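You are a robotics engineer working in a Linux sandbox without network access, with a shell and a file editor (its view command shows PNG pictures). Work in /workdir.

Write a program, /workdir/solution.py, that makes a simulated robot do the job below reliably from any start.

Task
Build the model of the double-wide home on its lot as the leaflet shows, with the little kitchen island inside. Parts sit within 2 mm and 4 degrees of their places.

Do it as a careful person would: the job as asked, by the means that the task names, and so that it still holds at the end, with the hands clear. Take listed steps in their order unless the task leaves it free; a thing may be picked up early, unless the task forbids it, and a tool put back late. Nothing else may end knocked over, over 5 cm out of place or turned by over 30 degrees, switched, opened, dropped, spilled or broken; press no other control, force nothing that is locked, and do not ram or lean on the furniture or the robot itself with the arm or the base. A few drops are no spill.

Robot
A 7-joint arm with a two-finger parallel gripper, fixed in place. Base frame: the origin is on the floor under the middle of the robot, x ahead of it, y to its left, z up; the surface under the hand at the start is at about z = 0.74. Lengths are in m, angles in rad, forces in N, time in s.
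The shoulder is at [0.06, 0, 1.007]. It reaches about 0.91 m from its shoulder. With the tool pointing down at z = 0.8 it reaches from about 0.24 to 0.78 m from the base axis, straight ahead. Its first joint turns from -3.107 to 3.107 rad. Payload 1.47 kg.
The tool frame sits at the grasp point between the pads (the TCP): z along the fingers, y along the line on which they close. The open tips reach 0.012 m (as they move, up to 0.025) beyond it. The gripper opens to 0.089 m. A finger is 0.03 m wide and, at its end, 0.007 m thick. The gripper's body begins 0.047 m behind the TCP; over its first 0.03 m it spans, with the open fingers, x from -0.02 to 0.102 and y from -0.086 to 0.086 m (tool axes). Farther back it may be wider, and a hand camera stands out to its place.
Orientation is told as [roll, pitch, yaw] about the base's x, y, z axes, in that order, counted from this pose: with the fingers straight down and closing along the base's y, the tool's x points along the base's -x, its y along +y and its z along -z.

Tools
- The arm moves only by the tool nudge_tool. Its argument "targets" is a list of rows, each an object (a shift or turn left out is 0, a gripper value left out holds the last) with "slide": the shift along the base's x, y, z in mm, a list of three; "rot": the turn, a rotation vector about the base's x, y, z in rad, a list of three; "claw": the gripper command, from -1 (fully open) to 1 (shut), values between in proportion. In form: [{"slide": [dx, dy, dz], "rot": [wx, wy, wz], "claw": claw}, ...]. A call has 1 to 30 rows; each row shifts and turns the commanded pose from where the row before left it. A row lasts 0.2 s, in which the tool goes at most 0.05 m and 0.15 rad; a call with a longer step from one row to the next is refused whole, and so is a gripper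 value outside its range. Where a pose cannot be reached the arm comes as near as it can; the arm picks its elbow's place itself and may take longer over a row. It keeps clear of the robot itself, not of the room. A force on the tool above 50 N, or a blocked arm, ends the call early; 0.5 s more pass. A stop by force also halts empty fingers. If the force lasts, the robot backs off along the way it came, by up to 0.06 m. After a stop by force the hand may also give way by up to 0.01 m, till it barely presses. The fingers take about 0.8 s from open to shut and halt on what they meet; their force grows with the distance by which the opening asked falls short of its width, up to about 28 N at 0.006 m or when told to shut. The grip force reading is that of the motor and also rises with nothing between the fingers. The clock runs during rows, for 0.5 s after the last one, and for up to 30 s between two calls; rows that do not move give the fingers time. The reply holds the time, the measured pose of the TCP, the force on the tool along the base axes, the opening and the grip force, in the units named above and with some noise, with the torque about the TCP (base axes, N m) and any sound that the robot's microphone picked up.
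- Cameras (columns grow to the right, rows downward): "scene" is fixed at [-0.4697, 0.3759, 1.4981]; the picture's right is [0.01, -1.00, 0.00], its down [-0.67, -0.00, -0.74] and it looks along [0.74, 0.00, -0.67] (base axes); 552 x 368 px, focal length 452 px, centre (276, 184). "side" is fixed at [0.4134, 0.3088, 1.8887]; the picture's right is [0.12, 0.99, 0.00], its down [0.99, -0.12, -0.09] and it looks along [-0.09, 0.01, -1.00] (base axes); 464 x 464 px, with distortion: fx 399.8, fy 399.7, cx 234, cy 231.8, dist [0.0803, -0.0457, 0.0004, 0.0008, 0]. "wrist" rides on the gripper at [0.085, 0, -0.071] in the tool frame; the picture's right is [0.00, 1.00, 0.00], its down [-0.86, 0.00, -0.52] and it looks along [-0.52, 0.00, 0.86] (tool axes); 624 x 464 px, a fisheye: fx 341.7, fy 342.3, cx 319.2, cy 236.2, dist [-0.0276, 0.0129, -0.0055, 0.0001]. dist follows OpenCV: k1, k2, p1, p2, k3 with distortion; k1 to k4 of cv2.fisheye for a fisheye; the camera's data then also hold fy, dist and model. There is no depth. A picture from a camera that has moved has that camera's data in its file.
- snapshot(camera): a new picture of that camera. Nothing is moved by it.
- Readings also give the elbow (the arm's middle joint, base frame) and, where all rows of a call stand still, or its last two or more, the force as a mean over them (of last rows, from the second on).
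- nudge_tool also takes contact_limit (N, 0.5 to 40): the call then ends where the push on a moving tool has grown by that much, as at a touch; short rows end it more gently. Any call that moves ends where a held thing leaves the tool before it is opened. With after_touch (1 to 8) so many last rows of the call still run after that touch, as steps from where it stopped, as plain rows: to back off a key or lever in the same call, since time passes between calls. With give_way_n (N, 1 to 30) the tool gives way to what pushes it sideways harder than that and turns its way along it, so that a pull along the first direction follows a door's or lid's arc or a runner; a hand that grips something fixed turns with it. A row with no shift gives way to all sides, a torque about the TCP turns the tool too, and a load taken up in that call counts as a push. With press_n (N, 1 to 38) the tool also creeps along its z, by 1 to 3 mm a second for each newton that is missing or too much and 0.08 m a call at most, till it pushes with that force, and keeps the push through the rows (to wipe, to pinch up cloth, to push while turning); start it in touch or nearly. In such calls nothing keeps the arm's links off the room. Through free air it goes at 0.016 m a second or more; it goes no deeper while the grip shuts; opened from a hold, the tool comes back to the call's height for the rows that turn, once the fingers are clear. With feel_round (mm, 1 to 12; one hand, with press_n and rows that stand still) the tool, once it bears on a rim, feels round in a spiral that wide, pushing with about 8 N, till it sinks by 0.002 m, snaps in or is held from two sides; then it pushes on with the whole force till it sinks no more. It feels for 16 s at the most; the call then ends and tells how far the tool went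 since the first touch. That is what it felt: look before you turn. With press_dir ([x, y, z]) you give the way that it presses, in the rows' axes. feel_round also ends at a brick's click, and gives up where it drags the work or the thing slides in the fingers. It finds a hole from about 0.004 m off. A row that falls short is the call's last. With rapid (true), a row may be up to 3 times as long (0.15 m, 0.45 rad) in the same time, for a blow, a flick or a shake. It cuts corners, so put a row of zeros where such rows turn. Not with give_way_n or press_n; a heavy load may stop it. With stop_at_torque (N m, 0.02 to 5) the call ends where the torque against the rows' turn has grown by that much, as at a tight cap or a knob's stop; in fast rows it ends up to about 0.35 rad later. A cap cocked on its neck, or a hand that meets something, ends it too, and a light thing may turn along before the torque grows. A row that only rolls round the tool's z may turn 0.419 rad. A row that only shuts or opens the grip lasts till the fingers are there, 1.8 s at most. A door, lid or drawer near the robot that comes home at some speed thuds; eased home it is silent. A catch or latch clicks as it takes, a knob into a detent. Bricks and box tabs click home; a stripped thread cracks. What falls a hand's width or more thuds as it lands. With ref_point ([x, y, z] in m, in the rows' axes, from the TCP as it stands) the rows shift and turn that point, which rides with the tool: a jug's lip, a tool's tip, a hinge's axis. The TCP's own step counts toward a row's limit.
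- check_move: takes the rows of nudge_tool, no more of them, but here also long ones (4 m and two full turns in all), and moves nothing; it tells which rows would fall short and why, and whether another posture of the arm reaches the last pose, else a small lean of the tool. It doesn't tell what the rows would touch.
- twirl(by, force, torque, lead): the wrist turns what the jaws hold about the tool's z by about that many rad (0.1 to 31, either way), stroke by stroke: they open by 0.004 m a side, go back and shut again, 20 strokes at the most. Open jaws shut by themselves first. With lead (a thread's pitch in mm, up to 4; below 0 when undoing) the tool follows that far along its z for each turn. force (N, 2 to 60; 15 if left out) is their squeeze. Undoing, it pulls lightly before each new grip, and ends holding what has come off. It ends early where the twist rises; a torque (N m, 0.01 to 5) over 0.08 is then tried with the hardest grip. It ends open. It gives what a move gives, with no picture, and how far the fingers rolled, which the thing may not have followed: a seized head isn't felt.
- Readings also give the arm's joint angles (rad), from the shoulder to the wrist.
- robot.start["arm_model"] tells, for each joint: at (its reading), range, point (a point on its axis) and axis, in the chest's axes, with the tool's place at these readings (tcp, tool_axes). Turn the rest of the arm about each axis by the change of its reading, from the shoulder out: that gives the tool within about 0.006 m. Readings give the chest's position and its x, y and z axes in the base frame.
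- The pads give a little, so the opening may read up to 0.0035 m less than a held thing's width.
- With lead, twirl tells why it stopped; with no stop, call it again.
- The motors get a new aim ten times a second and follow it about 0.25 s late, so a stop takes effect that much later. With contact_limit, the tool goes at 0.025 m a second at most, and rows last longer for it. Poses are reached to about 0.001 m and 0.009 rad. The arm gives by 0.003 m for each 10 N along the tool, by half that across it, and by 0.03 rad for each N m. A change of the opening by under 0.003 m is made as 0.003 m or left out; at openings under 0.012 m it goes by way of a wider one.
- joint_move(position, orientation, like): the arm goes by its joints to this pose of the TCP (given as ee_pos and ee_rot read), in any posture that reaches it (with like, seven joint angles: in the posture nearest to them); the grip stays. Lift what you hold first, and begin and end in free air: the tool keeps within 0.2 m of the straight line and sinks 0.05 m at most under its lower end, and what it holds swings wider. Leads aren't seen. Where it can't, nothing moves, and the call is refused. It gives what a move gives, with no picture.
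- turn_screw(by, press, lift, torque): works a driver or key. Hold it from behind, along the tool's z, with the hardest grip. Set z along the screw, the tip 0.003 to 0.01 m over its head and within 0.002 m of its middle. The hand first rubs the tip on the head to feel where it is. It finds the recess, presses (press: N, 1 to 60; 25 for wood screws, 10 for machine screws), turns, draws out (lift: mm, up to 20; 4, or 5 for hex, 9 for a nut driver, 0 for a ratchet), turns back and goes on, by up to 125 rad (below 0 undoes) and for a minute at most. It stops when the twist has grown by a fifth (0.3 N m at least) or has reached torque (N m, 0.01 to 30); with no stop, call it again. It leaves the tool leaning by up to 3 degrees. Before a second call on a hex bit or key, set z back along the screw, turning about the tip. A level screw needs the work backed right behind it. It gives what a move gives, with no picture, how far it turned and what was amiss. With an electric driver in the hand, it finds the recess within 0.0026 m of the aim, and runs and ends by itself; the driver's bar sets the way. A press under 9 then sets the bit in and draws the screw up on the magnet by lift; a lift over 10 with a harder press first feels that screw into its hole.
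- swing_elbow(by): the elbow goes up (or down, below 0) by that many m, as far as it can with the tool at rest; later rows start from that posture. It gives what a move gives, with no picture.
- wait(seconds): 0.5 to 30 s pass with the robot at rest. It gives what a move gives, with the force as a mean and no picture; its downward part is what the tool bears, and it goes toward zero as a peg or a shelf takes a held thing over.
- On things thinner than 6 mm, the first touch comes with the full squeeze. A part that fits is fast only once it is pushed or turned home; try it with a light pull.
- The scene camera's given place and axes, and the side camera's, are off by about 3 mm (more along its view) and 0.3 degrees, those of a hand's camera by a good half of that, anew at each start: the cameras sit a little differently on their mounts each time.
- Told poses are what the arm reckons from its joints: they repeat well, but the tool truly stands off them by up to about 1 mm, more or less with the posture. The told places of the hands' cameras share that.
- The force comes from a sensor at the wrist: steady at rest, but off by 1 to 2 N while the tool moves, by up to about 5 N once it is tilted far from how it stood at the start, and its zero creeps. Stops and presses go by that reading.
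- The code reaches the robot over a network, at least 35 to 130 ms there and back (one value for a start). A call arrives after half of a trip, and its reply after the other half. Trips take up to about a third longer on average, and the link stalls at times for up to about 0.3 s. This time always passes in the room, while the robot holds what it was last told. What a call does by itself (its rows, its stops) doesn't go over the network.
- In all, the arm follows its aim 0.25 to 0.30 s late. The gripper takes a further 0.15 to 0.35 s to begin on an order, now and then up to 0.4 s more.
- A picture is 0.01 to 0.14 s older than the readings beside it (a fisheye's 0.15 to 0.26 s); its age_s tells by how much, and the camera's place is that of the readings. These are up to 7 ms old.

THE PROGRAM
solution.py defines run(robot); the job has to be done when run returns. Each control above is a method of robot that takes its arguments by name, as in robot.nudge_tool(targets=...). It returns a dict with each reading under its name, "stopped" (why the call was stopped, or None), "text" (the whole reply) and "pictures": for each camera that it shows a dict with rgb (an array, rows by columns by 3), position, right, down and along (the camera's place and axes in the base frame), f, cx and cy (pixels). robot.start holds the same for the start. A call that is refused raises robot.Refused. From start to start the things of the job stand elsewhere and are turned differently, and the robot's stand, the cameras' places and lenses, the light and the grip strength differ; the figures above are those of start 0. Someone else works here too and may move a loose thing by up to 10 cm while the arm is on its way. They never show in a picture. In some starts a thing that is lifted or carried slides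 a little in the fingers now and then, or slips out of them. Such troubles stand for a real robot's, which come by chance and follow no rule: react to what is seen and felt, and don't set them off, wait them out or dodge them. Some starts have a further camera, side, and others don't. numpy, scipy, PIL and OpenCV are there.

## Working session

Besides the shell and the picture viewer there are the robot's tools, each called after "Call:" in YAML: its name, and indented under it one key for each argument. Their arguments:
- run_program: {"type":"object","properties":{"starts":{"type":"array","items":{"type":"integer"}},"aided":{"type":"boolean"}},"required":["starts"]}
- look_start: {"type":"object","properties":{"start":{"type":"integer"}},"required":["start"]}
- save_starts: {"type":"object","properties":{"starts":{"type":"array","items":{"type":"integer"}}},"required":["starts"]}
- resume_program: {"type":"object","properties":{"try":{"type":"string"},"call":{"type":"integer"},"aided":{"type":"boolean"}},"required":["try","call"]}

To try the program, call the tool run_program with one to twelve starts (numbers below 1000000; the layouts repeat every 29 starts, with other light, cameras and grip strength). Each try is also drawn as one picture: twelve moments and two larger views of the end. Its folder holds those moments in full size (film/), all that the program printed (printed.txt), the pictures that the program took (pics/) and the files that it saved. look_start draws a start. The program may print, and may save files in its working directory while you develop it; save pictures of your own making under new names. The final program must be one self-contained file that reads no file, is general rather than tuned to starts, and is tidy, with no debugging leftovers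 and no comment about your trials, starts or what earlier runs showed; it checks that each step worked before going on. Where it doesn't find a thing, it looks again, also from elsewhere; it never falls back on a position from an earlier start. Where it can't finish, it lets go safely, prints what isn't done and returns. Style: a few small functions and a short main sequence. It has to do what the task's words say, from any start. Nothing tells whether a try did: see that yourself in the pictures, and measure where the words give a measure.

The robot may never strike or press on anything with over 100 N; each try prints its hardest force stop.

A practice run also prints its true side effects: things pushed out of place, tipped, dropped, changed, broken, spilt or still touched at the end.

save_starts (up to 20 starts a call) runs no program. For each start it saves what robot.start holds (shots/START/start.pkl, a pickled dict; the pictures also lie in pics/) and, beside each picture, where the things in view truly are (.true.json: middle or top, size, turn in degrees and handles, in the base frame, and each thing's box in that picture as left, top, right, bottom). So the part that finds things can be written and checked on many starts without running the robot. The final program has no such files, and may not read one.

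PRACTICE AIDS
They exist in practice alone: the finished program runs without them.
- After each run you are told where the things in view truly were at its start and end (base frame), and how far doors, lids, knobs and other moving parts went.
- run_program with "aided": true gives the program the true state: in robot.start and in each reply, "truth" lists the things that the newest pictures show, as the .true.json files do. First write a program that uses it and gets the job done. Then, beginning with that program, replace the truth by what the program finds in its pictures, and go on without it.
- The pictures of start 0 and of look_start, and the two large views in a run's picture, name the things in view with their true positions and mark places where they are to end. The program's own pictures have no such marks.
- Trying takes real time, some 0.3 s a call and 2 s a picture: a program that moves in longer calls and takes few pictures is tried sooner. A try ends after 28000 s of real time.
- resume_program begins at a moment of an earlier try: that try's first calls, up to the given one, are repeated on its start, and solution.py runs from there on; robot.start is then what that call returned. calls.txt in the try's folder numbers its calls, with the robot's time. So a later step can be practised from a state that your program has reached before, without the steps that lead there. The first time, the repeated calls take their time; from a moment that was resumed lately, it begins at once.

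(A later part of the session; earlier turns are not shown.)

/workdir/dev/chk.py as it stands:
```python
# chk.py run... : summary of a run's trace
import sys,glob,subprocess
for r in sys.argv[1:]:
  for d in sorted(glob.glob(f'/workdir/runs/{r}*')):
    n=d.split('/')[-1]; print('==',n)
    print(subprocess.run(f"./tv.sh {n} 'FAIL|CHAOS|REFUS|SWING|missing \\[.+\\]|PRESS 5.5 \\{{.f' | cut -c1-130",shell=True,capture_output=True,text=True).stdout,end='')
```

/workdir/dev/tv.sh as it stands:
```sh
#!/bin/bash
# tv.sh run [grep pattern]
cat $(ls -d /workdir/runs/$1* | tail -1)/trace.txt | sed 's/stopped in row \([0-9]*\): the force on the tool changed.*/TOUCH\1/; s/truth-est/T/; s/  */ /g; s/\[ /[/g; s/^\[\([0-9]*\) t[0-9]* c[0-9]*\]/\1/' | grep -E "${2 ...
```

Call:
run_program:
  starts: [143,120,124,128,134,142]
  aided: true

```text
start 143: the program ran to its end; ended at 1170 s after 714 calls; force stops 0; side effects: none; picture: runs/024_start143/film.png
truly, at the start (base frame, m): model lot middle [0.386, 0.339, 0.755], turned -44.0 degrees; model chassis middle [0.23, 0.462, 0.746], turned 44.0 degrees; model chassis middle [0.161, 0.506, 0.746], turned 36.0 degrees; cream model section middle [0.119, 0.587, 0.76], turned 43.0 degrees; grey model section middle [0.047, 0.654, 0.76], turned 60.0 degrees; model island middle [0.193, 0.75, 0.746], turned -133.0 degrees; cooler roof middle [0.54, 0.169, 0.755], turned 48.0 degrees; chimney roof middle [0.606, 0.103, 0.758], turned 45.0 degrees; ridge cap middle [0.718, 0.027, 0.752], turned 35.0 degrees; model porch middle [0.254, 0.675, 0.748], turned -6.0 degrees; model stairway middle [0.148, 0.777, 0.746], turned 125.0 degrees; porch canopy middle [0.684, 0.302, 0.768], turned 55.0 degrees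; model tree middle [0.718, 0.241, 0.778], turned -180.0 degrees; yard sign middle [0.792, 0.173, 0.758], turned -168.0 degrees; model leaflet middle [0.493, 0.481, 0.89], turned -45.0 degrees
truly, at the end (base frame, m): model lot middle [0.387, 0.339, 0.755], turned -44.0 degrees; model chassis middle [0.434, 0.388, 0.758], turned 136.0 degrees; model chassis middle [0.396, 0.348, 0.758], turned 136.0 degrees; cream model section middle [0.396, 0.348, 0.784], turned -44.0 degrees; grey model section middle [0.434, 0.388, 0.784], turned 136.0 degrees; model island middle [0.367, 0.375, 0.775], turned -44.0 degrees; cooler roof middle [0.394, 0.347, 0.813], turned -44.0 degrees; chimney roof middle [0.436, 0.39, 0.816], turned 136.0 degrees; ridge cap middle [0.416, 0.368, 0.819], turned -44.0 degrees; model porch middle [0.384, 0.293, 0.76], turned -44.0 degrees; model stairway middle [0.361, 0.269, 0.758], turned -44.0 degrees; porch canopy middle [0.383, 0.293, 0.78], turned 136.0 degrees; model tree middle [0.266, 0.366, 0.79], turned 151.0 degrees; yard sign middle [0.295, 0.309, 0.77], turned 136.0 degrees; model leaflet middle [0.493, 0.481, 0.89], turned -45.0 degrees; wide window middle [0.57, 0.57, 1.085], slid to -0.0 (shut 0.0, open 0.3)
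truly, parts that move: wide window slides from 0 (shut) to 300 (open) mm: -0 at the start, -0 to -0 on the way, -0 at the end
back chassis: the arm did not get there
front chassis: the front chassis is not where it was
sign: it slipped out of the fingers

start 120: the program ran to its end; ended at 940 s after 606 calls; force stops 0; side effects: none; picture: runs/024_start120/film.png
truly, at the start (base frame, m): model lot middle [0.449, 0.048, 0.755], turned -84.0 degrees; model chassis middle [0.434, 0.259, 0.746], turned 1.0 degrees; model chassis middle [0.449, 0.364, 0.746], turned -8.0 degrees; cream model section middle [0.361, 0.521, 0.76], turned -95.0 degrees; grey model section middle [0.472, 0.565, 0.76], turned 96.0 degrees; model island middle [0.66, 0.538, 0.746], turned 142.0 degrees; cooler roof middle [0.459, -0.16, 0.755], turned 2.0 degrees; chimney roof middle [0.43, -0.247, 0.758], turned 4.0 degrees; ridge cap middle [0.422, -0.35, 0.752], turned 10.0 degrees; model porch middle [0.613, 0.41, 0.748], turned -122.0 degrees; model stairway middle [0.56, 0.486, 0.746], turned -3.0 degrees; porch canopy middle [0.646, -0.173, 0.768], turned -92.0 degrees; model tree middle [0.585, -0.288, 0.778], turned -77.0 degrees; yard sign middle [0.608, -0.228, 0.758], turned -1.0 degrees; model leaflet middle [0.639, 0.098, 0.89], turned -90.0 degrees; wide window middle [0.756, 0.1, 1.085], slid to -0.0 (shut 0.0, open 0.3)
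truly, at the end (base frame, m): model lot middle [0.45, 0.048, 0.755], turned -84.0 degrees; model chassis middle [0.517, 0.054, 0.758], turned 96.0 degrees; model chassis middle [0.462, 0.049, 0.758], turned -84.0 degrees; cream model section middle [0.462, 0.049, 0.784], turned -84.0 degrees; grey model section middle [0.517, 0.055, 0.784], turned 96.0 degrees; model island middle [0.458, 0.089, 0.775], turned -84.0 degrees; cooler roof middle [0.461, 0.049, 0.813], turned -84.0 degrees; chimney roof middle [0.519, 0.055, 0.816], turned 96.0 degrees; ridge cap middle [0.491, 0.052, 0.819], turned -84.0 degrees; model porch middle [0.416, 0.015, 0.76], turned -84.0 degrees; model stairway middle [0.384, 0.011, 0.758], turned -84.0 degrees; porch canopy middle [0.416, 0.014, 0.78], turned -84.0 degrees; model tree middle [0.375, 0.146, 0.79], turned -78.0 degrees; yard sign middle [0.361, 0.084, 0.77], turned 96.0 degrees; model leaflet middle [0.639, 0.098, 0.89], turned -90.0 degrees; wide window middle [0.756, 0.1, 1.085], slid to -0.0 (shut 0.0, open 0.3)
truly, parts that move: wide window slides from 0 (shut) to 300 (open) mm: -0 at the start, -0 to -0 on the way, -0 at the end
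back chassis: the back chassis is not where it was

start 124: the program ran to its end; ended at 1117 s after 713 calls; force stops 0; side effects: none; picture: runs/024_start124/film.png
truly, at the start (base frame, m): model lot middle [0.354, 0.259, 0.755], turned -44.0 degrees; model chassis middle [0.179, 0.408, 0.746], turned 47.0 degrees; model chassis middle [0.139, 0.479, 0.746], turned 50.0 degrees; cream model section middle [0.107, 0.558, 0.76], turned 44.0 degrees; grey model section middle [0.018, 0.592, 0.76], turned 51.0 degrees; model island middle [0.276, 0.664, 0.746], turned -178.0 degrees; cooler roof middle [0.508, 0.135, 0.755], turned 44.0 degrees; chimney roof middle [0.571, 0.063, 0.758], turned 39.0 degrees; ridge cap middle [0.614, -0.01, 0.752], turned 41.0 degrees; model porch middle [0.186, 0.698, 0.748], turned 147.0 degrees; model stairway middle [0.12, 0.725, 0.746], turned -108.0 degrees; porch canopy middle [0.645, 0.248, 0.768], turned 99.0 degrees; model tree middle [0.806, 0.147, 0.778], turned 92.0 degrees; yard sign middle [0.712, 0.142, 0.758], turned -157.0 degrees; red double breaker middle [0.636, -0.191, 0.777], turned -45.0 degrees; green breaker middle [0.548, -0.261, 0.777], turned -45.0 degrees
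truly, at the end (base frame, m): model lot middle [0.355, 0.259, 0.755], turned -44.0 degrees; model chassis middle [0.401, 0.308, 0.758], turned -43.0 degrees; model chassis middle [0.363, 0.268, 0.758], turned -44.0 degrees; cream model section middle [0.363, 0.268, 0.784], turned -44.0 degrees; grey model section middle [0.401, 0.308, 0.784], turned 136.0 degrees; model island middle [0.334, 0.296, 0.775], turned -43.0 degrees; cooler roof middle [0.362, 0.267, 0.813], turned -44.0 degrees; chimney roof middle [0.402, 0.31, 0.816], turned 136.0 degrees; ridge cap middle [0.382, 0.289, 0.819], turned 136.0 degrees; model porch middle [0.352, 0.212, 0.76], turned 137.0 degrees; model stairway middle [0.329, 0.189, 0.758], turned -44.0 degrees; porch canopy middle [0.352, 0.212, 0.78], turned -44.0 degrees; model tree middle [0.234, 0.284, 0.79], turned -91.0 degrees; yard sign middle [0.263, 0.228, 0.77], turned -44.0 degrees; model leaflet middle [0.451, 0.446, 0.89], turned -45.0 degrees; wide window middle [0.535, 0.535, 1.085], slid to -0.0 (shut 0.0, open 0.3)
truly, parts that move: wide window slides from 0 (shut) to 300 (open) mm: -0 at the start, -0 to -0 on the way, -0 at the end
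front chassis: the front chassis is not where it was
front chassis: the arm did not get there
front chassis: the arm did not get there
front chassis: the arm did not get there
front chassis: the arm did not get there
front chassis: the arm did not get there
front chassis: the arm did not get there
front chassis: the arm did not get there

start 128: the program ran to its end; ended at 1272 s after 759 calls; force stops 0; side effects: none; picture: runs/024_start128/film.png
truly, at the start (base frame, m): model lot middle [0.303, 0.308, 0.755], turned 142.0 degrees; model chassis middle [0.147, 0.45, 0.746], turned 47.0 degrees; model chassis middle [0.095, 0.501, 0.746], turned 45.0 degrees; cream model section middle [0.061, 0.574, 0.76], turned 41.0 degrees; grey model section middle [-0.048, 0.694, 0.76], turned 151.0 degrees; model island middle [0.06, 0.73, 0.746], turned 103.0 degrees; cooler roof middle [0.474, 0.177, 0.755], turned 41.0 degrees; chimney roof middle [0.55, 0.116, 0.758], turned 50.0 degrees; ridge cap middle [0.591, 0.018, 0.752], turned -117.0 degrees; model porch middle [0.228, 0.668, 0.748], turned -15.0 degrees; model stairway middle [0.176, 0.733, 0.746], turned -161.0 degrees; porch canopy middle [0.585, 0.272, 0.768], turned -48.0 degrees; model tree middle [0.68, 0.218, 0.778], turned -70.0 degrees; yard sign middle [0.729, 0.17, 0.758], turned 111.0 degrees
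truly, at the end (base frame, m): model lot middle [0.303, 0.308, 0.755], turned 142.0 degrees; model chassis middle [0.262, 0.255, 0.758], turned -38.0 degrees; model chassis middle [0.296, 0.298, 0.758], turned 142.0 degrees; cream model section middle [0.296, 0.298, 0.784], turned 142.0 degrees; grey model section middle [0.261, 0.255, 0.784], turned -38.0 degrees; model island middle [0.327, 0.274, 0.775], turned -38.0 degrees; cooler roof middle [0.297, 0.3, 0.813], turned 142.0 degrees; chimney roof middle [0.26, 0.253, 0.816], turned -38.0 degrees; ridge cap middle [0.279, 0.277, 0.819], turned -38.0 degrees; model porch middle [0.302, 0.355, 0.76], turned -38.0 degrees; model stairway middle [0.323, 0.381, 0.758], turned 141.0 degrees; porch canopy middle [0.302, 0.355, 0.78], turned 142.0 degrees; model tree middle [0.426, 0.294, 0.79], turned -1.0 degrees; yard sign middle [0.392, 0.347, 0.77], turned 142.0 degrees; model leaflet middle [0.422, 0.481, 0.89], turned -45.0 degrees; wide window middle [0.499, 0.57, 1.085], slid to -0.0 (shut 0.0, open 0.3)
truly, parts that move: wide window slides from 0 (shut) to 300 (open) mm: -0 at the start, -0 to -0 on the way, -0 at the end
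grey section: the arm did not get there
grey section: the arm did not get there
island: it is not seen to sit in its seat
chimney roof: the arm did not get there
chimney roof: the chimney roof is not where it was

start 134: the program ran to its end; ended at 1029 s after 618 calls; force stops 0; side effects: none; picture: runs/024_start134/film.png
truly, at the start (base frame, m): model lot middle [0.383, 0.097, 0.755], turned -89.0 degrees; model chassis middle [0.386, 0.303, 0.746], turned 5.0 degrees; model chassis middle [0.412, 0.374, 0.746], turned 0.0 degrees; cream model section middle [0.43, 0.451, 0.76], turned -179.0 degrees; grey model section middle [0.383, 0.564, 0.76], turned -7.0 degrees; model island middle [0.586, 0.576, 0.746], turned -116.0 degrees; cooler roof middle [0.382, -0.096, 0.755], turned -1.0 degrees; chimney roof middle [0.38, -0.197, 0.758], turned -12.0 degrees; ridge cap middle [0.388, -0.291, 0.752], turned 0.0 degrees; model porch middle [0.598, 0.469, 0.748], turned -10.0 degrees; model stairway middle [0.522, 0.594, 0.746], turned -40.0 degrees; porch canopy middle [0.572, -0.115, 0.768], turned 7.0 degrees; model tree middle [0.576, -0.237, 0.778], turned -91.0 degrees; yard sign middle [0.585, -0.288, 0.758], turned 8.0 degrees; model leaflet middle [0.588, 0.167, 0.89], turned -90.0 degrees; wide window middle [0.706, 0.15, 1.085], slid to -0.0 (shut 0.0, open 0.3)
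truly, at the end (base frame, m): model lot middle [0.384, 0.097, 0.755], turned -89.0 degrees; model chassis middle [0.397, 0.098, 0.758], turned 91.0 degrees; model chassis middle [0.452, 0.099, 0.758], turned 91.0 degrees; cream model section middle [0.397, 0.098, 0.784], turned -89.0 degrees; grey model section middle [0.452, 0.099, 0.784], turned 91.0 degrees; model island middle [0.397, 0.138, 0.775], turned -89.0 degrees; cooler roof middle [0.395, 0.097, 0.813], turned -89.0 degrees; chimney roof middle [0.454, 0.098, 0.816], turned 91.0 degrees; ridge cap middle [0.426, 0.098, 0.819], turned -89.0 degrees; model porch middle [0.349, 0.067, 0.76], turned -89.0 degrees; model stairway middle [0.316, 0.066, 0.758], turned -89.0 degrees; porch canopy middle [0.35, 0.067, 0.78], turned 91.0 degrees; model tree middle [0.318, 0.201, 0.79], turned -119.0 degrees; yard sign middle [0.298, 0.14, 0.77], turned 91.0 degrees; model leaflet middle [0.588, 0.167, 0.89], turned -90.0 degrees; wide window middle [0.706, 0.15, 1.085], slid to -0.0 (shut 0.0, open 0.3)
truly, parts that move: wide window slides from 0 (shut) to 300 (open) mm: -0 at the start, -0 to -0 on the way, -0 at the end

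start 142: the program ran to its end; ended at 1142 s after 686 calls; force stops 0; side effects: none; picture: runs/024_start142/film.png
truly, at the start (base frame, m): model lot middle [0.311, 0.304, 0.755], turned -42.0 degrees; model chassis middle [0.146, 0.445, 0.746], turned 48.0 degrees; model chassis middle [0.115, 0.516, 0.746], turned 42.0 degrees; cream model section middle [0.05, 0.57, 0.76], turned 51.0 degrees; grey model section middle [-0.031, 0.721, 0.76], turned 122.0 degrees; model island middle [0.175, 0.755, 0.746], turned 171.0 degrees; cooler roof middle [0.454, 0.159, 0.755], turned 41.0 degrees; chimney roof middle [0.549, 0.074, 0.758], turned 48.0 degrees; ridge cap middle [0.63, 0.03, 0.752], turned -147.0 degrees; model porch middle [0.152, 0.682, 0.748], turned -115.0 degrees; model stairway middle [0.105, 0.761, 0.746], turned -63.0 degrees; porch canopy middle [0.6, 0.318, 0.768], turned -37.0 degrees; model tree middle [0.622, 0.244, 0.778], turned -46.0 degrees; yard sign middle [0.654, 0.178, 0.758], turned -115.0 degrees; model leaflet middle [0.392, 0.498, 0.89], turned -44.0 degrees; wide window middle [0.499, 0.57, 1.085], slid to -0.0 (shut 0.0, open 0.3)
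truly, at the end (base frame, m): model lot middle [0.313, 0.302, 0.755], turned -43.0 degrees; model chassis middle [0.359, 0.352, 0.758], turned -43.0 degrees; model chassis middle [0.322, 0.311, 0.758], turned -43.0 degrees; cream model section middle [0.321, 0.312, 0.784], turned -42.0 degrees; grey model section middle [0.359, 0.352, 0.784], turned 138.0 degrees; model island middle [0.291, 0.339, 0.775], turned 138.0 degrees; cooler roof middle [0.319, 0.31, 0.813], turned -42.0 degrees; chimney roof middle [0.36, 0.354, 0.816], turned 138.0 degrees; ridge cap middle [0.34, 0.333, 0.819], turned -42.0 degrees; model porch middle [0.311, 0.256, 0.76], turned -42.0 degrees; model stairway middle [0.288, 0.231, 0.758], turned -43.0 degrees; porch canopy middle [0.311, 0.256, 0.78], turned -42.0 degrees; model tree middle [0.191, 0.325, 0.79], turned -57.0 degrees; yard sign middle [0.222, 0.27, 0.77], turned -43.0 degrees; model leaflet middle [0.392, 0.498, 0.89], turned -44.0 degrees; wide window middle [0.499, 0.57, 1.085], slid to -0.0 (shut 0.0, open 0.3)
truly, parts that move: wide window slides from 0 (shut) to 300 (open) mm: -0 at the start, -0 to -0 on the way, -0 at the end
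cream section: it slipped out of the fingers
cooler roof: it slipped out of the fingers
porch: the porch is not where it was
```

```bash
cd /workdir/dev; python3 chk.py 024 | cut -c1-200 | head -120
```

```text
== 024_start120
39 FAILED the back chassis is not where it was
84 REFUSED joint_move it found no way there; nothing moved
409 PRESS 5.5 {'feel_round': 4} from 7.3 to -0.8 [-2. -0.5]
447 PRESS 5.5 {'feel_round': 4} from 7.2 to -0.0 [-1.3 -0.1]
545 PRESS 5.5 {'feel_round': 4} from 7.1 to 0.2 [-0.6 -0.4]
582 PRESS 5.5 {'feel_round': 4} from 6.6 to 0.4 [-1.7 -0.7]
== 024_start124
48 REFUSED joint_move it found no way there; nothing moved
62 PRESS 5.5 {'feel_round': 4} from 17.0 to 0.0 [-1.3 -0.3]
78 FAILED the front chassis is not where it was
108 FAILED the arm did not get there
121 FAILED the arm did not get there
136 FAILED the arm did not get there
149 FAILED the arm did not get there
164 FAILED the arm did not get there
177 FAILED the arm did not get there
192 FAILED the arm did not get there
440 PRESS 5.5 {'feel_round': 4} from 8.4 to -0.9 [-1.2 -1.1]
478 PRESS 5.5 {'feel_round': 4} from 5.3 to -1.0 [-1.9 -0.3]
577 PRESS 5.5 {'feel_round': 4} from 7.3 to -0.0 [-0.9 -0.4]
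652 PRESS 5.5 {'feel_round': 4} from 6.0 to -1.9 [-1.6 -2.6]
== 024_start128
115 FAILED the arm did not get there
116 FAILED the arm did not get there
159 FAILED the arm did not get there
160 FAILED the arm did not get there
162 FAILED the arm did not get there
163 REFUSED joint_move it found no way there; nothing moved
165 REFUSED joint_move it found no way there; nothing moved
169 SWING off [-0.39 0.89 0.66 2.53 -1.42 -1.1 -0.21] [-0.05 1.34 1.24 2.69 -0.39 -1.1 -1.17] [-0.14 1.62 1.36 2.72 -0.24 -1.02 -1
294 REFUSED joint_move it found no way there; nothing moved
320 FAILED it is not seen to sit in its seat
364 FAILED the arm did not get there
365 FAILED the arm did not get there
394 FAILED the chimney roof is not where it was
583 PRESS 5.5 {'feel_round': 4} from 8.1 to 0.1 [-1.5 -1.9]
620 PRESS 5.5 {'feel_round': 4} from 7.1 to 0.0 [-0.3 -0.9]
733 PRESS 5.5 {'feel_round': 4} from 7.6 to 1.0 [-2.2 -0.8]
== 024_start134
123 PRESS 5.5 {'feel_round': 4} from 16.8 to -0.0 [-1.5 -0.4]
430 PRESS 5.5 {'feel_round': 4} from 7.5 to -0.4 [-0.3 -1.1]
491 PRESS 5.5 {'feel_round': 4} from 6.9 to -0.1 [-0.9 -0.6]
560 PRESS 5.5 {'feel_round': 4} from 7.6 to -0.4 [-0.6 -2.1]
== 024_start142
158 FAILED it slipped out of the fingers
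210 PRESS 5.5 {'feel_round': 4} from 5.5 to 0.5 [1.1 -2.3]
302 FAILED it slipped out of the fingers
411 FAILED the porch is not where it was
470 PRESS 5.5 {'feel_round': 4} from 6.1 to -1.4 [-0.2 -1.1]
== 024_start143
49 FAILED the arm did not get there
124 FAILED the front chassis is not where it was
459 PRESS 5.5 {'feel_round': 4} from 5.7 to -0.8 [-0.3 -0.3]
523 PRESS 5.5 {'feel_round': 4} from 6.6 to -0.5 [-0.1 -0.4]
602 FAILED it slipped out of the fingers
```

```bash
cd /workdir/dev; ./tv.sh 024_start124 | sed -n '/^9[5-9] /,/^123 /p' | cut -c1-200 | head -30; ./tv.sh 024_start128 | awk '$1>=105 && $1<=170' | grep -v "fit:\|SIGHT" | cut -c1-220;  ./tv.sh 024_start128 | awk '$1>=355 && $1<=396' | grep -v "SIGHT" | cut -c1-220; ./tv.sh 024_start143 | awk '$1>=38 && $1<=52' | grep -v "identify" | cut -c1-220
```

```text
96 look 19 look_at 
100 look 20 look_at 
103 look 21 look_at 
103 SIGHT front chassis 0.61 T [-0.8 -1.4 0.4] yaw -0.1 tilt 0/0
103 STOCKED ['front chassis'] missing []
103 PLAN front chassis 2.0 w12 at [-0. 0. 29.] lean 0/0 skew [0. -0. -0.] head 90 to [0. 0. 1.] [364. 269. 752.]
104 nudge [0 0 0] 0.5 -> [164.1 416.3 879.6] F [0.1 0.2 -0.2] op 21.7 
108 FAILED the arm did not get there
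109 nudge [0 0 0] -1.0 -> [145.9 424.5 880.8] F [0.1 0.1 0.2] op 88.9 
109 STOCK
112 look 22 look_at 
116 look 23 look_at 
119 look 24 look_at 
119 fit:sight_building lot+1 0.91 sh0.26 [0. 0.2 0.1] [2. -5. 1.] T [-1.3 -0.9 -0.1] yaw -0.5 tilt 0/0
119 fit:is_there back chassis+0 0.93 sh0.51 [0.1 -0.1 -0. ] [0. -0. 1.] T [-0.8 -1.7 -0.2] yaw 0.4 tilt 0/0
119 fit:is_there front chassis+0 0.85 sh0.70 [0. -0.4 -0. ] [0. 0. 0.] T [-1.1 -1.2 0. ] yaw -0.1 tilt 0/0
119 fit:is_there grey section+0 0.91 sh0.58 [-0.1 0.5 0. ] [-0. -0. 0.] T [-0.1 -1.1 0. ] yaw -0.2 tilt 0/0
119 fit:is_there cream section+0 0.89 sh0.64 [-0.1 -0.2 -0. ] [-1. 0. 1.] T [-0.5 -1.7 0. ] yaw -0.4 tilt 0/0
119 fit:is_there island+0 0.85 sh0.53 [-0.2 -0.2 -0. ] [0. 0. -0.] T [-0.3 -2.1 -0.5] yaw -0.6 tilt 0/0
119 fit:is_there porch+0 0.85 sh0.66 [-0.3 -0.2 0. ] [-0. -0. 2.] T [-0.1 -1. 0. ] yaw 0.1 tilt 0/0
119 fit:is_there stairway+0 0.68 sh0.64 [-0.2 0.1 -0. ] [-0. -0. 4.] T [0.2 -1.9 0. ] yaw -0.5 tilt 0/0
119 STOCKED ['front chassis'] missing []
119 PLAN front chassis 2.6 w12 at [0. 0. 29.] lean 0/0 skew [0. 0. 0.] head -90 to [-0. -0. 1.] [364. 269. 752.]
120 nudge [0 0 0] 0.5 -> [174. 410.9 906.7] F [0. 0.2 -0.2] op 22.4 
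121 FAILED the arm did not get there
122 nudge [0 0 0] -1.0 -> [145.7 424.6 880.6] F [0.1 0.1 0.1] op 88.9 
122 STOCK
126 look 25 look_at 
130 look 26 look_at 
133 look 27 look_at 
105 look 22 sight 
108 look 23 sight 
109 nudge [0 0 0] 1.0 -> [-49.4 690.2 777.1] F [-0.1 -0.3 0.6] op 4.0 
110 PICKED miss [-0.1 0. 0.4] op 0.0
115 FAILED the arm did not get there
116 FAILED the arm did not get there
122 look 24 set_down INHAND [0.3 -0.1 -0.3] tilt 0
124 nudge [0. 0. -23.] 0 -> [141.7 481.7 777.2] F [-0.4 -0.4 0.3] op 4.0 TOUCH19
125 nudge [0 0 0] 0.68 -> [141.7 481.7 777.2] F [-0.5 -0.4 0.1] op 13.9 
128 nudge [0 0 0] -1.0 -> [141.5 481. 880.8] F [-0.4 -0.3 0.1] op 88.8 
128 STOCK
134 look 25 look_at 
138 look 26 look_at 
141 look 27 look_at 
141 STOCKED ['grey section'] missing []
141 PLAN grey section 1.8 w4.0 at [-0. 4. 37.7] lean 0/0 skew [0. -0. -0.] head 90 to [0. 0. 1.] [262. 255. 763.]
142 nudge [0 0 0] 0.68 -> [362.3 330.9 906.8] F [-0.6 -0.3 -0.1] op 14.4 
145 look 28 sight 
148 look 29 sight 
151 look 30 sight 
153 nudge [0 0 0] 1.0 -> [142.1 481.5 777.1] F [-0.7 -0.2 0.1] op 4.0 
154 PICKED miss [-0.7 0. 0.4] op 0.0
159 FAILED the arm did not get there
160 FAILED the arm did not get there
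162 FAILED the arm did not get there
163 REFUSED joint_move it found no way there; nothing moved
165 REFUSED joint_move it found no way there; nothing moved
169 SWING off [-0.39 0.89 0.66 2.53 -1.42 -1.1 -0.21] [-0.05 1.34 1.24 2.69 -0.39 -1.1 -1.17] [-0.14 1.62 1.36 2.72 -0.24 -1.02 -1.52]
357 look 68 sight 
357 fit:is_there chimney roof+0 0.86 sh0.40 [-0.1 -0.4 -0. ] [-0. -0. 2.] T [-0.9 -1.2 0. ] yaw 0.3 tilt 0/0
357 fit:is_there cooler roof+0 0.95 sh0.11 [-0.1 -0.3 -0. ] [-0. 0. 0.] T [-1.3 -0.9 -0.5] yaw -0.6 tilt 0/0
359 nudge [0 0 0] 1.0 -> [553.8 114.7 788.8] F [-0.7 -0.4 0.3] op 13.9 
360 PICKED miss [0.3 0. -0.8] op -0.10000000000000142
364 FAILED the arm did not get there
365 FAILED the arm did not get there
370 look 69 set_down INHAND [1.1 0.7 0.2] tilt 0
370 fit:sight_load chimney roof+0 0.92 sh0.41 [0.7 1. -0. ] [-1. 1. -2.] T [-0.3 0.3 -0.2] yaw -0.1 tilt 0/0
370 fit:sight_load chimney roof+0 0.91 sh0.41 [0.5 0.8 -0.1] [-2. 13. -2.] T [-0.2 0.2 -0.3] yaw -0.1 tilt 0/1
372 nudge [0. 0. -23.] 0 -> [82.1 535. 788.9] F [-0.4 -0.4 0.7] op 13.9 TOUCH16
373 nudge [0 0 0] 0.46 -> [82.1 535. 788.9] F [-0.6 -0.5 0.2] op 24.4 
376 nudge [0 0 0] -1.0 -> [81.9 534.9 880.3] F [-0.5 -0.5 0.4] op 88.8 
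376 STOCK
379 look 70 look_at 
383 look 71 look_at 
386 look 72 look_at 
386 fit:sight_building lot+5 0.82 sh0.29 [0.2 0.1 -0.6] [3. -0. -1.] T [-0.5 0. 0.6] yaw 0.4 tilt 0/0
386 fit:is_there grey section+0 0.91 sh0.46 [0.2 0.1 -0. ] [1. 0. 1.] T [-0.9 -0. 0.4] yaw 0.3 tilt 0/0
386 fit:is_there cream section+0 0.79 sh0.57 [0.1 -0.1 -0. ] [-0. -0. -3.] T [-0. -0.3 0.5] yaw 0.4 tilt 0/0
386 fit:is_there island+0 0.82 sh0.53 [-0.1 0.7 -0. ] [0. -0. -0.] T [-0.7 0.1 -0. ] yaw 0.3 tilt 0/0
386 fit:is_there chimney roof+0 0.81 sh0.26 [1.6 0.8 -0. ] [-0. 0. -1.] T [-0.6 -0.5 -0.1] yaw 0.1 tilt 0/0
386 fit:is_there cooler roof+0 0.82 sh0.52 [-0.5 0.7 -0. ] [-0. 0. -1.] T [-0.5 -1.1 -0.5] yaw -0.5 tilt 0/0
386 fit:is_there canopy+0 0.81 sh0.12 [-0.1 0.4 -0. ] [-0. -0. -6.] T [-0.3 -1.5 0. ] yaw 0.1 tilt 0/0
386 STOCKED ['chimney roof'] missing []
386 PLAN chimney roof 1.5 w14.0 at [-0. -6. 48.1] lean 0/0 skew [0. -0. -0.] head 90 to [-0. -0. 1.] [262. 255. 798.]
387 nudge [0 0 0] 0.46 -> [361.6 332.8 907.6] F [-0.6 -0.3 0. ] op 24.0 
391 look 73 sight 
391 fit:is_there chimney roof+0 0.84 sh0.43 [-0.4 0.3 -0. ] [-0. 0. 3.] T [-0.2 -0.9 -0.1] yaw -0.1 tilt 0/0
394 look 74 sight 
394 fit:is_there chimney roof+0 0.28 sh0.41 [-4. 19.2 -0. ] [-0. -0. 11.] T [-5.1 58.9 -0.1] yaw 0.3 tilt 0/0
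394 FAILED the chimney roof is not where it was
395 nudge [0 0 0] 0.37 -> [84.5 534.8 818. ] F [-0.8 -0.6 0.2] op 28.1 
38 look 8 sight 
38 fit:is_there back chassis+0 0.78 sh0.60 [-0.2 0.1 -0. ] [-0. -0. -0.] T [0.4 -0.3 0. ] yaw 0.3 tilt 0/0
38 fit:is_there front chassis+0 0.78 sh0.16 [-0.3 0.2 -0. ] [0. -0. -1.] T [0.9 -0.5 0. ] yaw -0.0 tilt 0/0
41 look 9 sight 
41 fit:is_there back chassis+0 0.81 sh0.54 [0.2 0.2 0. ] [0. -0. -0.] T [0.4 -0.5 0. ] yaw 0.4 tilt 0/0
41 fit:is_there front chassis+0 0.80 sh0.12 [0. 0.3 -0. ] [0. -0. -2.] T [1.1 -0.8 0. ] yaw 0.1 tilt 0/0
42 nudge [0 0 0] 1.0 -> [229.7 462.6 769.3] F [0.1 -0.1 -0.1] op 12.1 
43 PICKED miss [0. -0. -0.4] op 0.09999999999999964
49 FAILED the arm did not get there
```

```bash
cd /workdir/dev; ./tv.sh 024_start128 | awk '$1>=169 && $1<=330' | grep -v "fit:is_there\|look_at\|fit:sight_b" | cut -c1-200 | head -70; sed -n '155,175p' ../runs/024_start128/calls.txt | tr '\n' ';'
```

```text
169 SWING off [-0.39 0.89 0.66 2.53 -1.42 -1.1 -0.21] [-0.05 1.34 1.24 2.69 -0.39 -1.1 -1.17] [-0.14 1.62 1.36 2.72 -0.24 -1.02 -1.52]
172 look 31 set_down INHAND [-1.2 0. -0. ] tilt 90
172 fit:sight_load grey section+0 0.82 sh0.50 [-1.1 1.2 0. ] [-2. 0. -1.] T [-1.2 -0.1 -0.1] yaw 0.1 tilt 90/90
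172 fit:sight_load grey section+0 0.82 sh0.50 [0.1 1.2 1.2] [-2. 1. 2.] T [-1.2 -0.1 -0. ] yaw 0.1 tilt 90/90
173 nudge [-1.23 -0.03 -140.69] 0 -> [180.4 497.4 900.6] F [-0.2 -0.6 -0.5] op 4.0 stopped in row 11: the arm was blocked (forearm on something outside)
174 nudge [0 0 0] 0.68 -> [180.4 497.4 900.5] F [-0.3 -0.7 -0.7] op 13.9 
177 nudge [0 0 0] -1.0 -> [180.8 467.5 928. ] F [-0.3 -0.8 -0.4] op 88.8 
177 STOCK
189 SIGHT grey section 0.52 T [-0.2 0.2 0.4] yaw -0.3 tilt 0/0
200 SIGHT grey section 0.55 T [-0.1 0.2 0.4] yaw -0.4 tilt 0/0
200 STOCKED ['grey section'] missing []
200 PLAN grey section 2.1 w4.0 at [0. 4. 37.7] lean 0/0 skew [0. 0. 0.] head -90 to [0. 0. 1.] [262. 255. 763.]
201 nudge [0 0 0] 0.68 -> [191. 489.4 879.6] F [-0.5 -0.2 0.1] op 13.7 
207 look 38 sight 
210 look 39 sight 
213 look 40 sight 
215 nudge [0 0 0] 1.0 -> [179.1 497. 777.8] F [-0.8 -0.2 0.1] op 4.0 
216 PICKED miss [0.8 0. -0.4] op 0.0
223 look 41 sight INHAND [1.2 0.2 -0.2] tilt 0
223 fit:sight_load grey section+0 0.87 sh0.49 [0.5 -0.4 -0.1] [-1. 0. -1.] T [-0.9 -0.2 0.1] yaw 0.0 tilt 0/0
223 fit:sight_load grey section+0 0.86 sh0.49 [0.5 -0.4 -0.1] [-1. 0. -1.] T [-0.8 -0.2 0.1] yaw 0.1 tilt 0/0
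226 look 42 sight INHAND [1. 0.1 0. ] tilt 0
226 fit:sight_load grey section+0 0.88 sh0.49 [-0.2 -0.1 -0.1] [2. -1. -1.] T [-1. -0.2 -0.2] yaw -0.0 tilt 0/0
226 fit:sight_load grey section+0 0.89 sh0.49 [-0.2 -0.1 -0.1] [2. -0. -1.] T [-0.9 -0.2 -0.2] yaw -0.0 tilt 0/0
229 look 43 sight INHAND [0.7 -0. 0.2] tilt 0
229 fit:sight_load grey section+0 0.89 sh0.49 [0. 0. 0.1] [-0. 0. -1.] T [-0.6 0. -0.3] yaw -0.5 tilt 0/0
229 fit:sight_load grey section+0 0.89 sh0.49 [0. 0. 0.2] [-0. 0. -1.] T [-0.6 0. -0.2] yaw -0.5 tilt 0/0
231 nudge [-0.02 0.03 -16. ] 0 -> [263.2 257.9 801.8] F [-0.6 -0.2 1.2] op 4.0 TOUCH14
232 PRESS 5.5 {} from 0.2 to 0.1 [0.1 0.1]
233 PRESS 9 {} from 0.1 to 0.1 [0.2 0.3]
234 nudge [0 0 0] 0.68 -> [263.5 258.2 801.7] F [-0.5 -0.3 0.5] op 13.9 
237 look 44 check_seat 
237 fit:check_seat grey section+0 0.84 sh0.54 [-0.1 0.5 -0.5] [-2. -0. -3.] T [-0.8 -0.4 0.1] yaw -0.5 tilt 0/0
237 PLAN cream section 1.2 w4.0 at [0. 0. 37.7] lean 0/0 skew [0. 0. 0.] head -90 to [-0. 0. 1.] [296. 298. 764.]
239 nudge [0 0 0] 0.68 -> [263.7 256.9 877.5] F [-0.3 -0.3 0.1] op 13.9 
246 look 45 sight 
249 look 46 sight 
252 look 47 sight 
254 nudge [0 0 0] 1.0 -> [60.2 574.2 777.1] F [-0.6 -0.4 0.3] op 4.0 
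255 PICKED miss [-0.4 0. 0.3] op 0.0
262 look 48 sight INHAND [-0.5 -0.1 -0.6] tilt 0
262 fit:sight_load cream section+0 0.89 sh0.47 [0. 0.7 0.1] [1. -1. -0.] T [-0.9 0.1 0.7] yaw 0.2 tilt 0/0
262 fit:sight_load cream section+0 0.89 sh0.47 [0. 0.7 0.1] [1. -3. -0.] T [-0.9 0.1 0.7] yaw 0.2 tilt 0/0
265 look 49 sight INHAND [-0.4 -0.1 0.3] tilt 0
265 fit:sight_load cream section+0 0.88 sh0.46 [-0.1 0.2 0.2] [1. -1. 0.] T [-1. 0.4 -0.1] yaw 0.2 tilt 0/0
265 fit:sight_load cream section+0 0.88 sh0.46 [-0.1 0.2 0.2] [1. -1. 0.] T [-0.9 0.5 -0. ] yaw 0.2 tilt 0/0
268 look 50 sight INHAND [-0.4 0.1 -0.3] tilt 0
268 fit:sight_load cream section+0 0.89 sh0.46 [0.3 0.1 -0.1] [-1. 0. -0.] T [-1.1 0.1 0.4] yaw 0.3 tilt 0/0
268 fit:sight_load cream section+0 0.89 sh0.46 [0.4 0.1 -0.2] [-1. 0. -0.] T [-1.2 0.1 0.3] yaw 0.3 tilt 0/0
271 PRESS 5.5 {} from -0.2 to -0.2 [0.2 -0.2]
272 PRESS 9 {} from -0.2 to -0.3 [0.1 0.1]
273 nudge [0 0 0] 0.68 -> [294.8 298. 800.9] F [-0.7 -0.3 0.5] op 13.9 
276 look 51 check_seat 
276 fit:check_seat cream section+0 0.85 sh0.54 [-0.2 0.3 0. ] [1. 1. 2.] T [-0.8 -0.1 0.4] yaw 0.1 tilt 0/0
276 PLAN island 4.8 w35.9 at [-0. -4.6 32.3] lean 20/20 skew [0. -0. 0.] head -90 to [0. 0. 1.] [327. 274. 769.]
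278 nudge [0 0 0] -0.03 -> [294.7 297.2 877.1] F [-0.2 -0.3 0.4] op 46.0 
284 look 52 sight 
287 look 53 sight 
290 look 54 sight 
292 nudge [0 0 0] 1.0 -> [54.8 729.5 772. ] F [-0.8 -0.1 0.8] op 36.0 
293 PICKED miss [0.2 0. 0.7] op 0.10000000000000142
294 REFUSED joint_move it found no way there; nothing moved
300 look 55 sight INHAND [0. 0.2 1.3] tilt 0
300 fit:sight cream section+0 0.83 sh0.62 [-0.1 0. -0. ] [-0. 0. 1.] T [-0.9 -0.2 0.5] yaw 0.2 tilt 0/0
300 fit:sight_load island+0 0.67 sh0.45 [1.3 0.3 0.1] [-1. 0. 0.] T [-1.1 -1.2 -0.7] yaw 0.3 tilt 0/0
300 fit:sight_load island+0 0.87 sh0.45 [-1.3 0.8 2.1] [-1. -13. -0.] T [0.2 1.3 0.8] yaw 0.3 tilt 0/1
304 look 56 sight INHAND [-0.8 0.3 0.7] tilt 1
304 fit:sight cream section+0 0.89 sh0.51 [-0.1 0.2 -0. ] [3. -0. -1.] T [-0.9 0. 0.5] yaw 0.2 tilt 0/0
304 fit:sight_load island+0 0.74 sh0.42 [-0. 0.4 0. ] [-0. 0. -0.] T [-2.5 -1.7 -0.5] yaw 0.3 tilt 1/0
304 fit:sight_load island+0 0.82 sh0.42 [-3.2 -0. 1.7] [0. 4. -0.] T [-0.4 0.4 1.2] yaw 0.3 tilt 1/0
155 257.8 s nudge_tool;156 259.8 s joint_move;157 261.6 s joint_move;158 263.6 s joint_move;159 265.3 s joint_move;160 267.9 s joint_move;161 270.2 s joint_move;162 272.6 s joint_move;163 275.6 s joint_move;164 277.2 s joint_move;165 278.8 s joint_move;166 280.4 s joint_move;167 281.9 s joint_move;168 283.4 s joint_move;169 286.0 s joint_move;170 287.2 s joint_move;171 288.3 s wait;172 288.4 s snapshot;173 293.0 s nudge_tool;174 294.2 s nudge_tool;175 296.1 s nudge_tool;
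```

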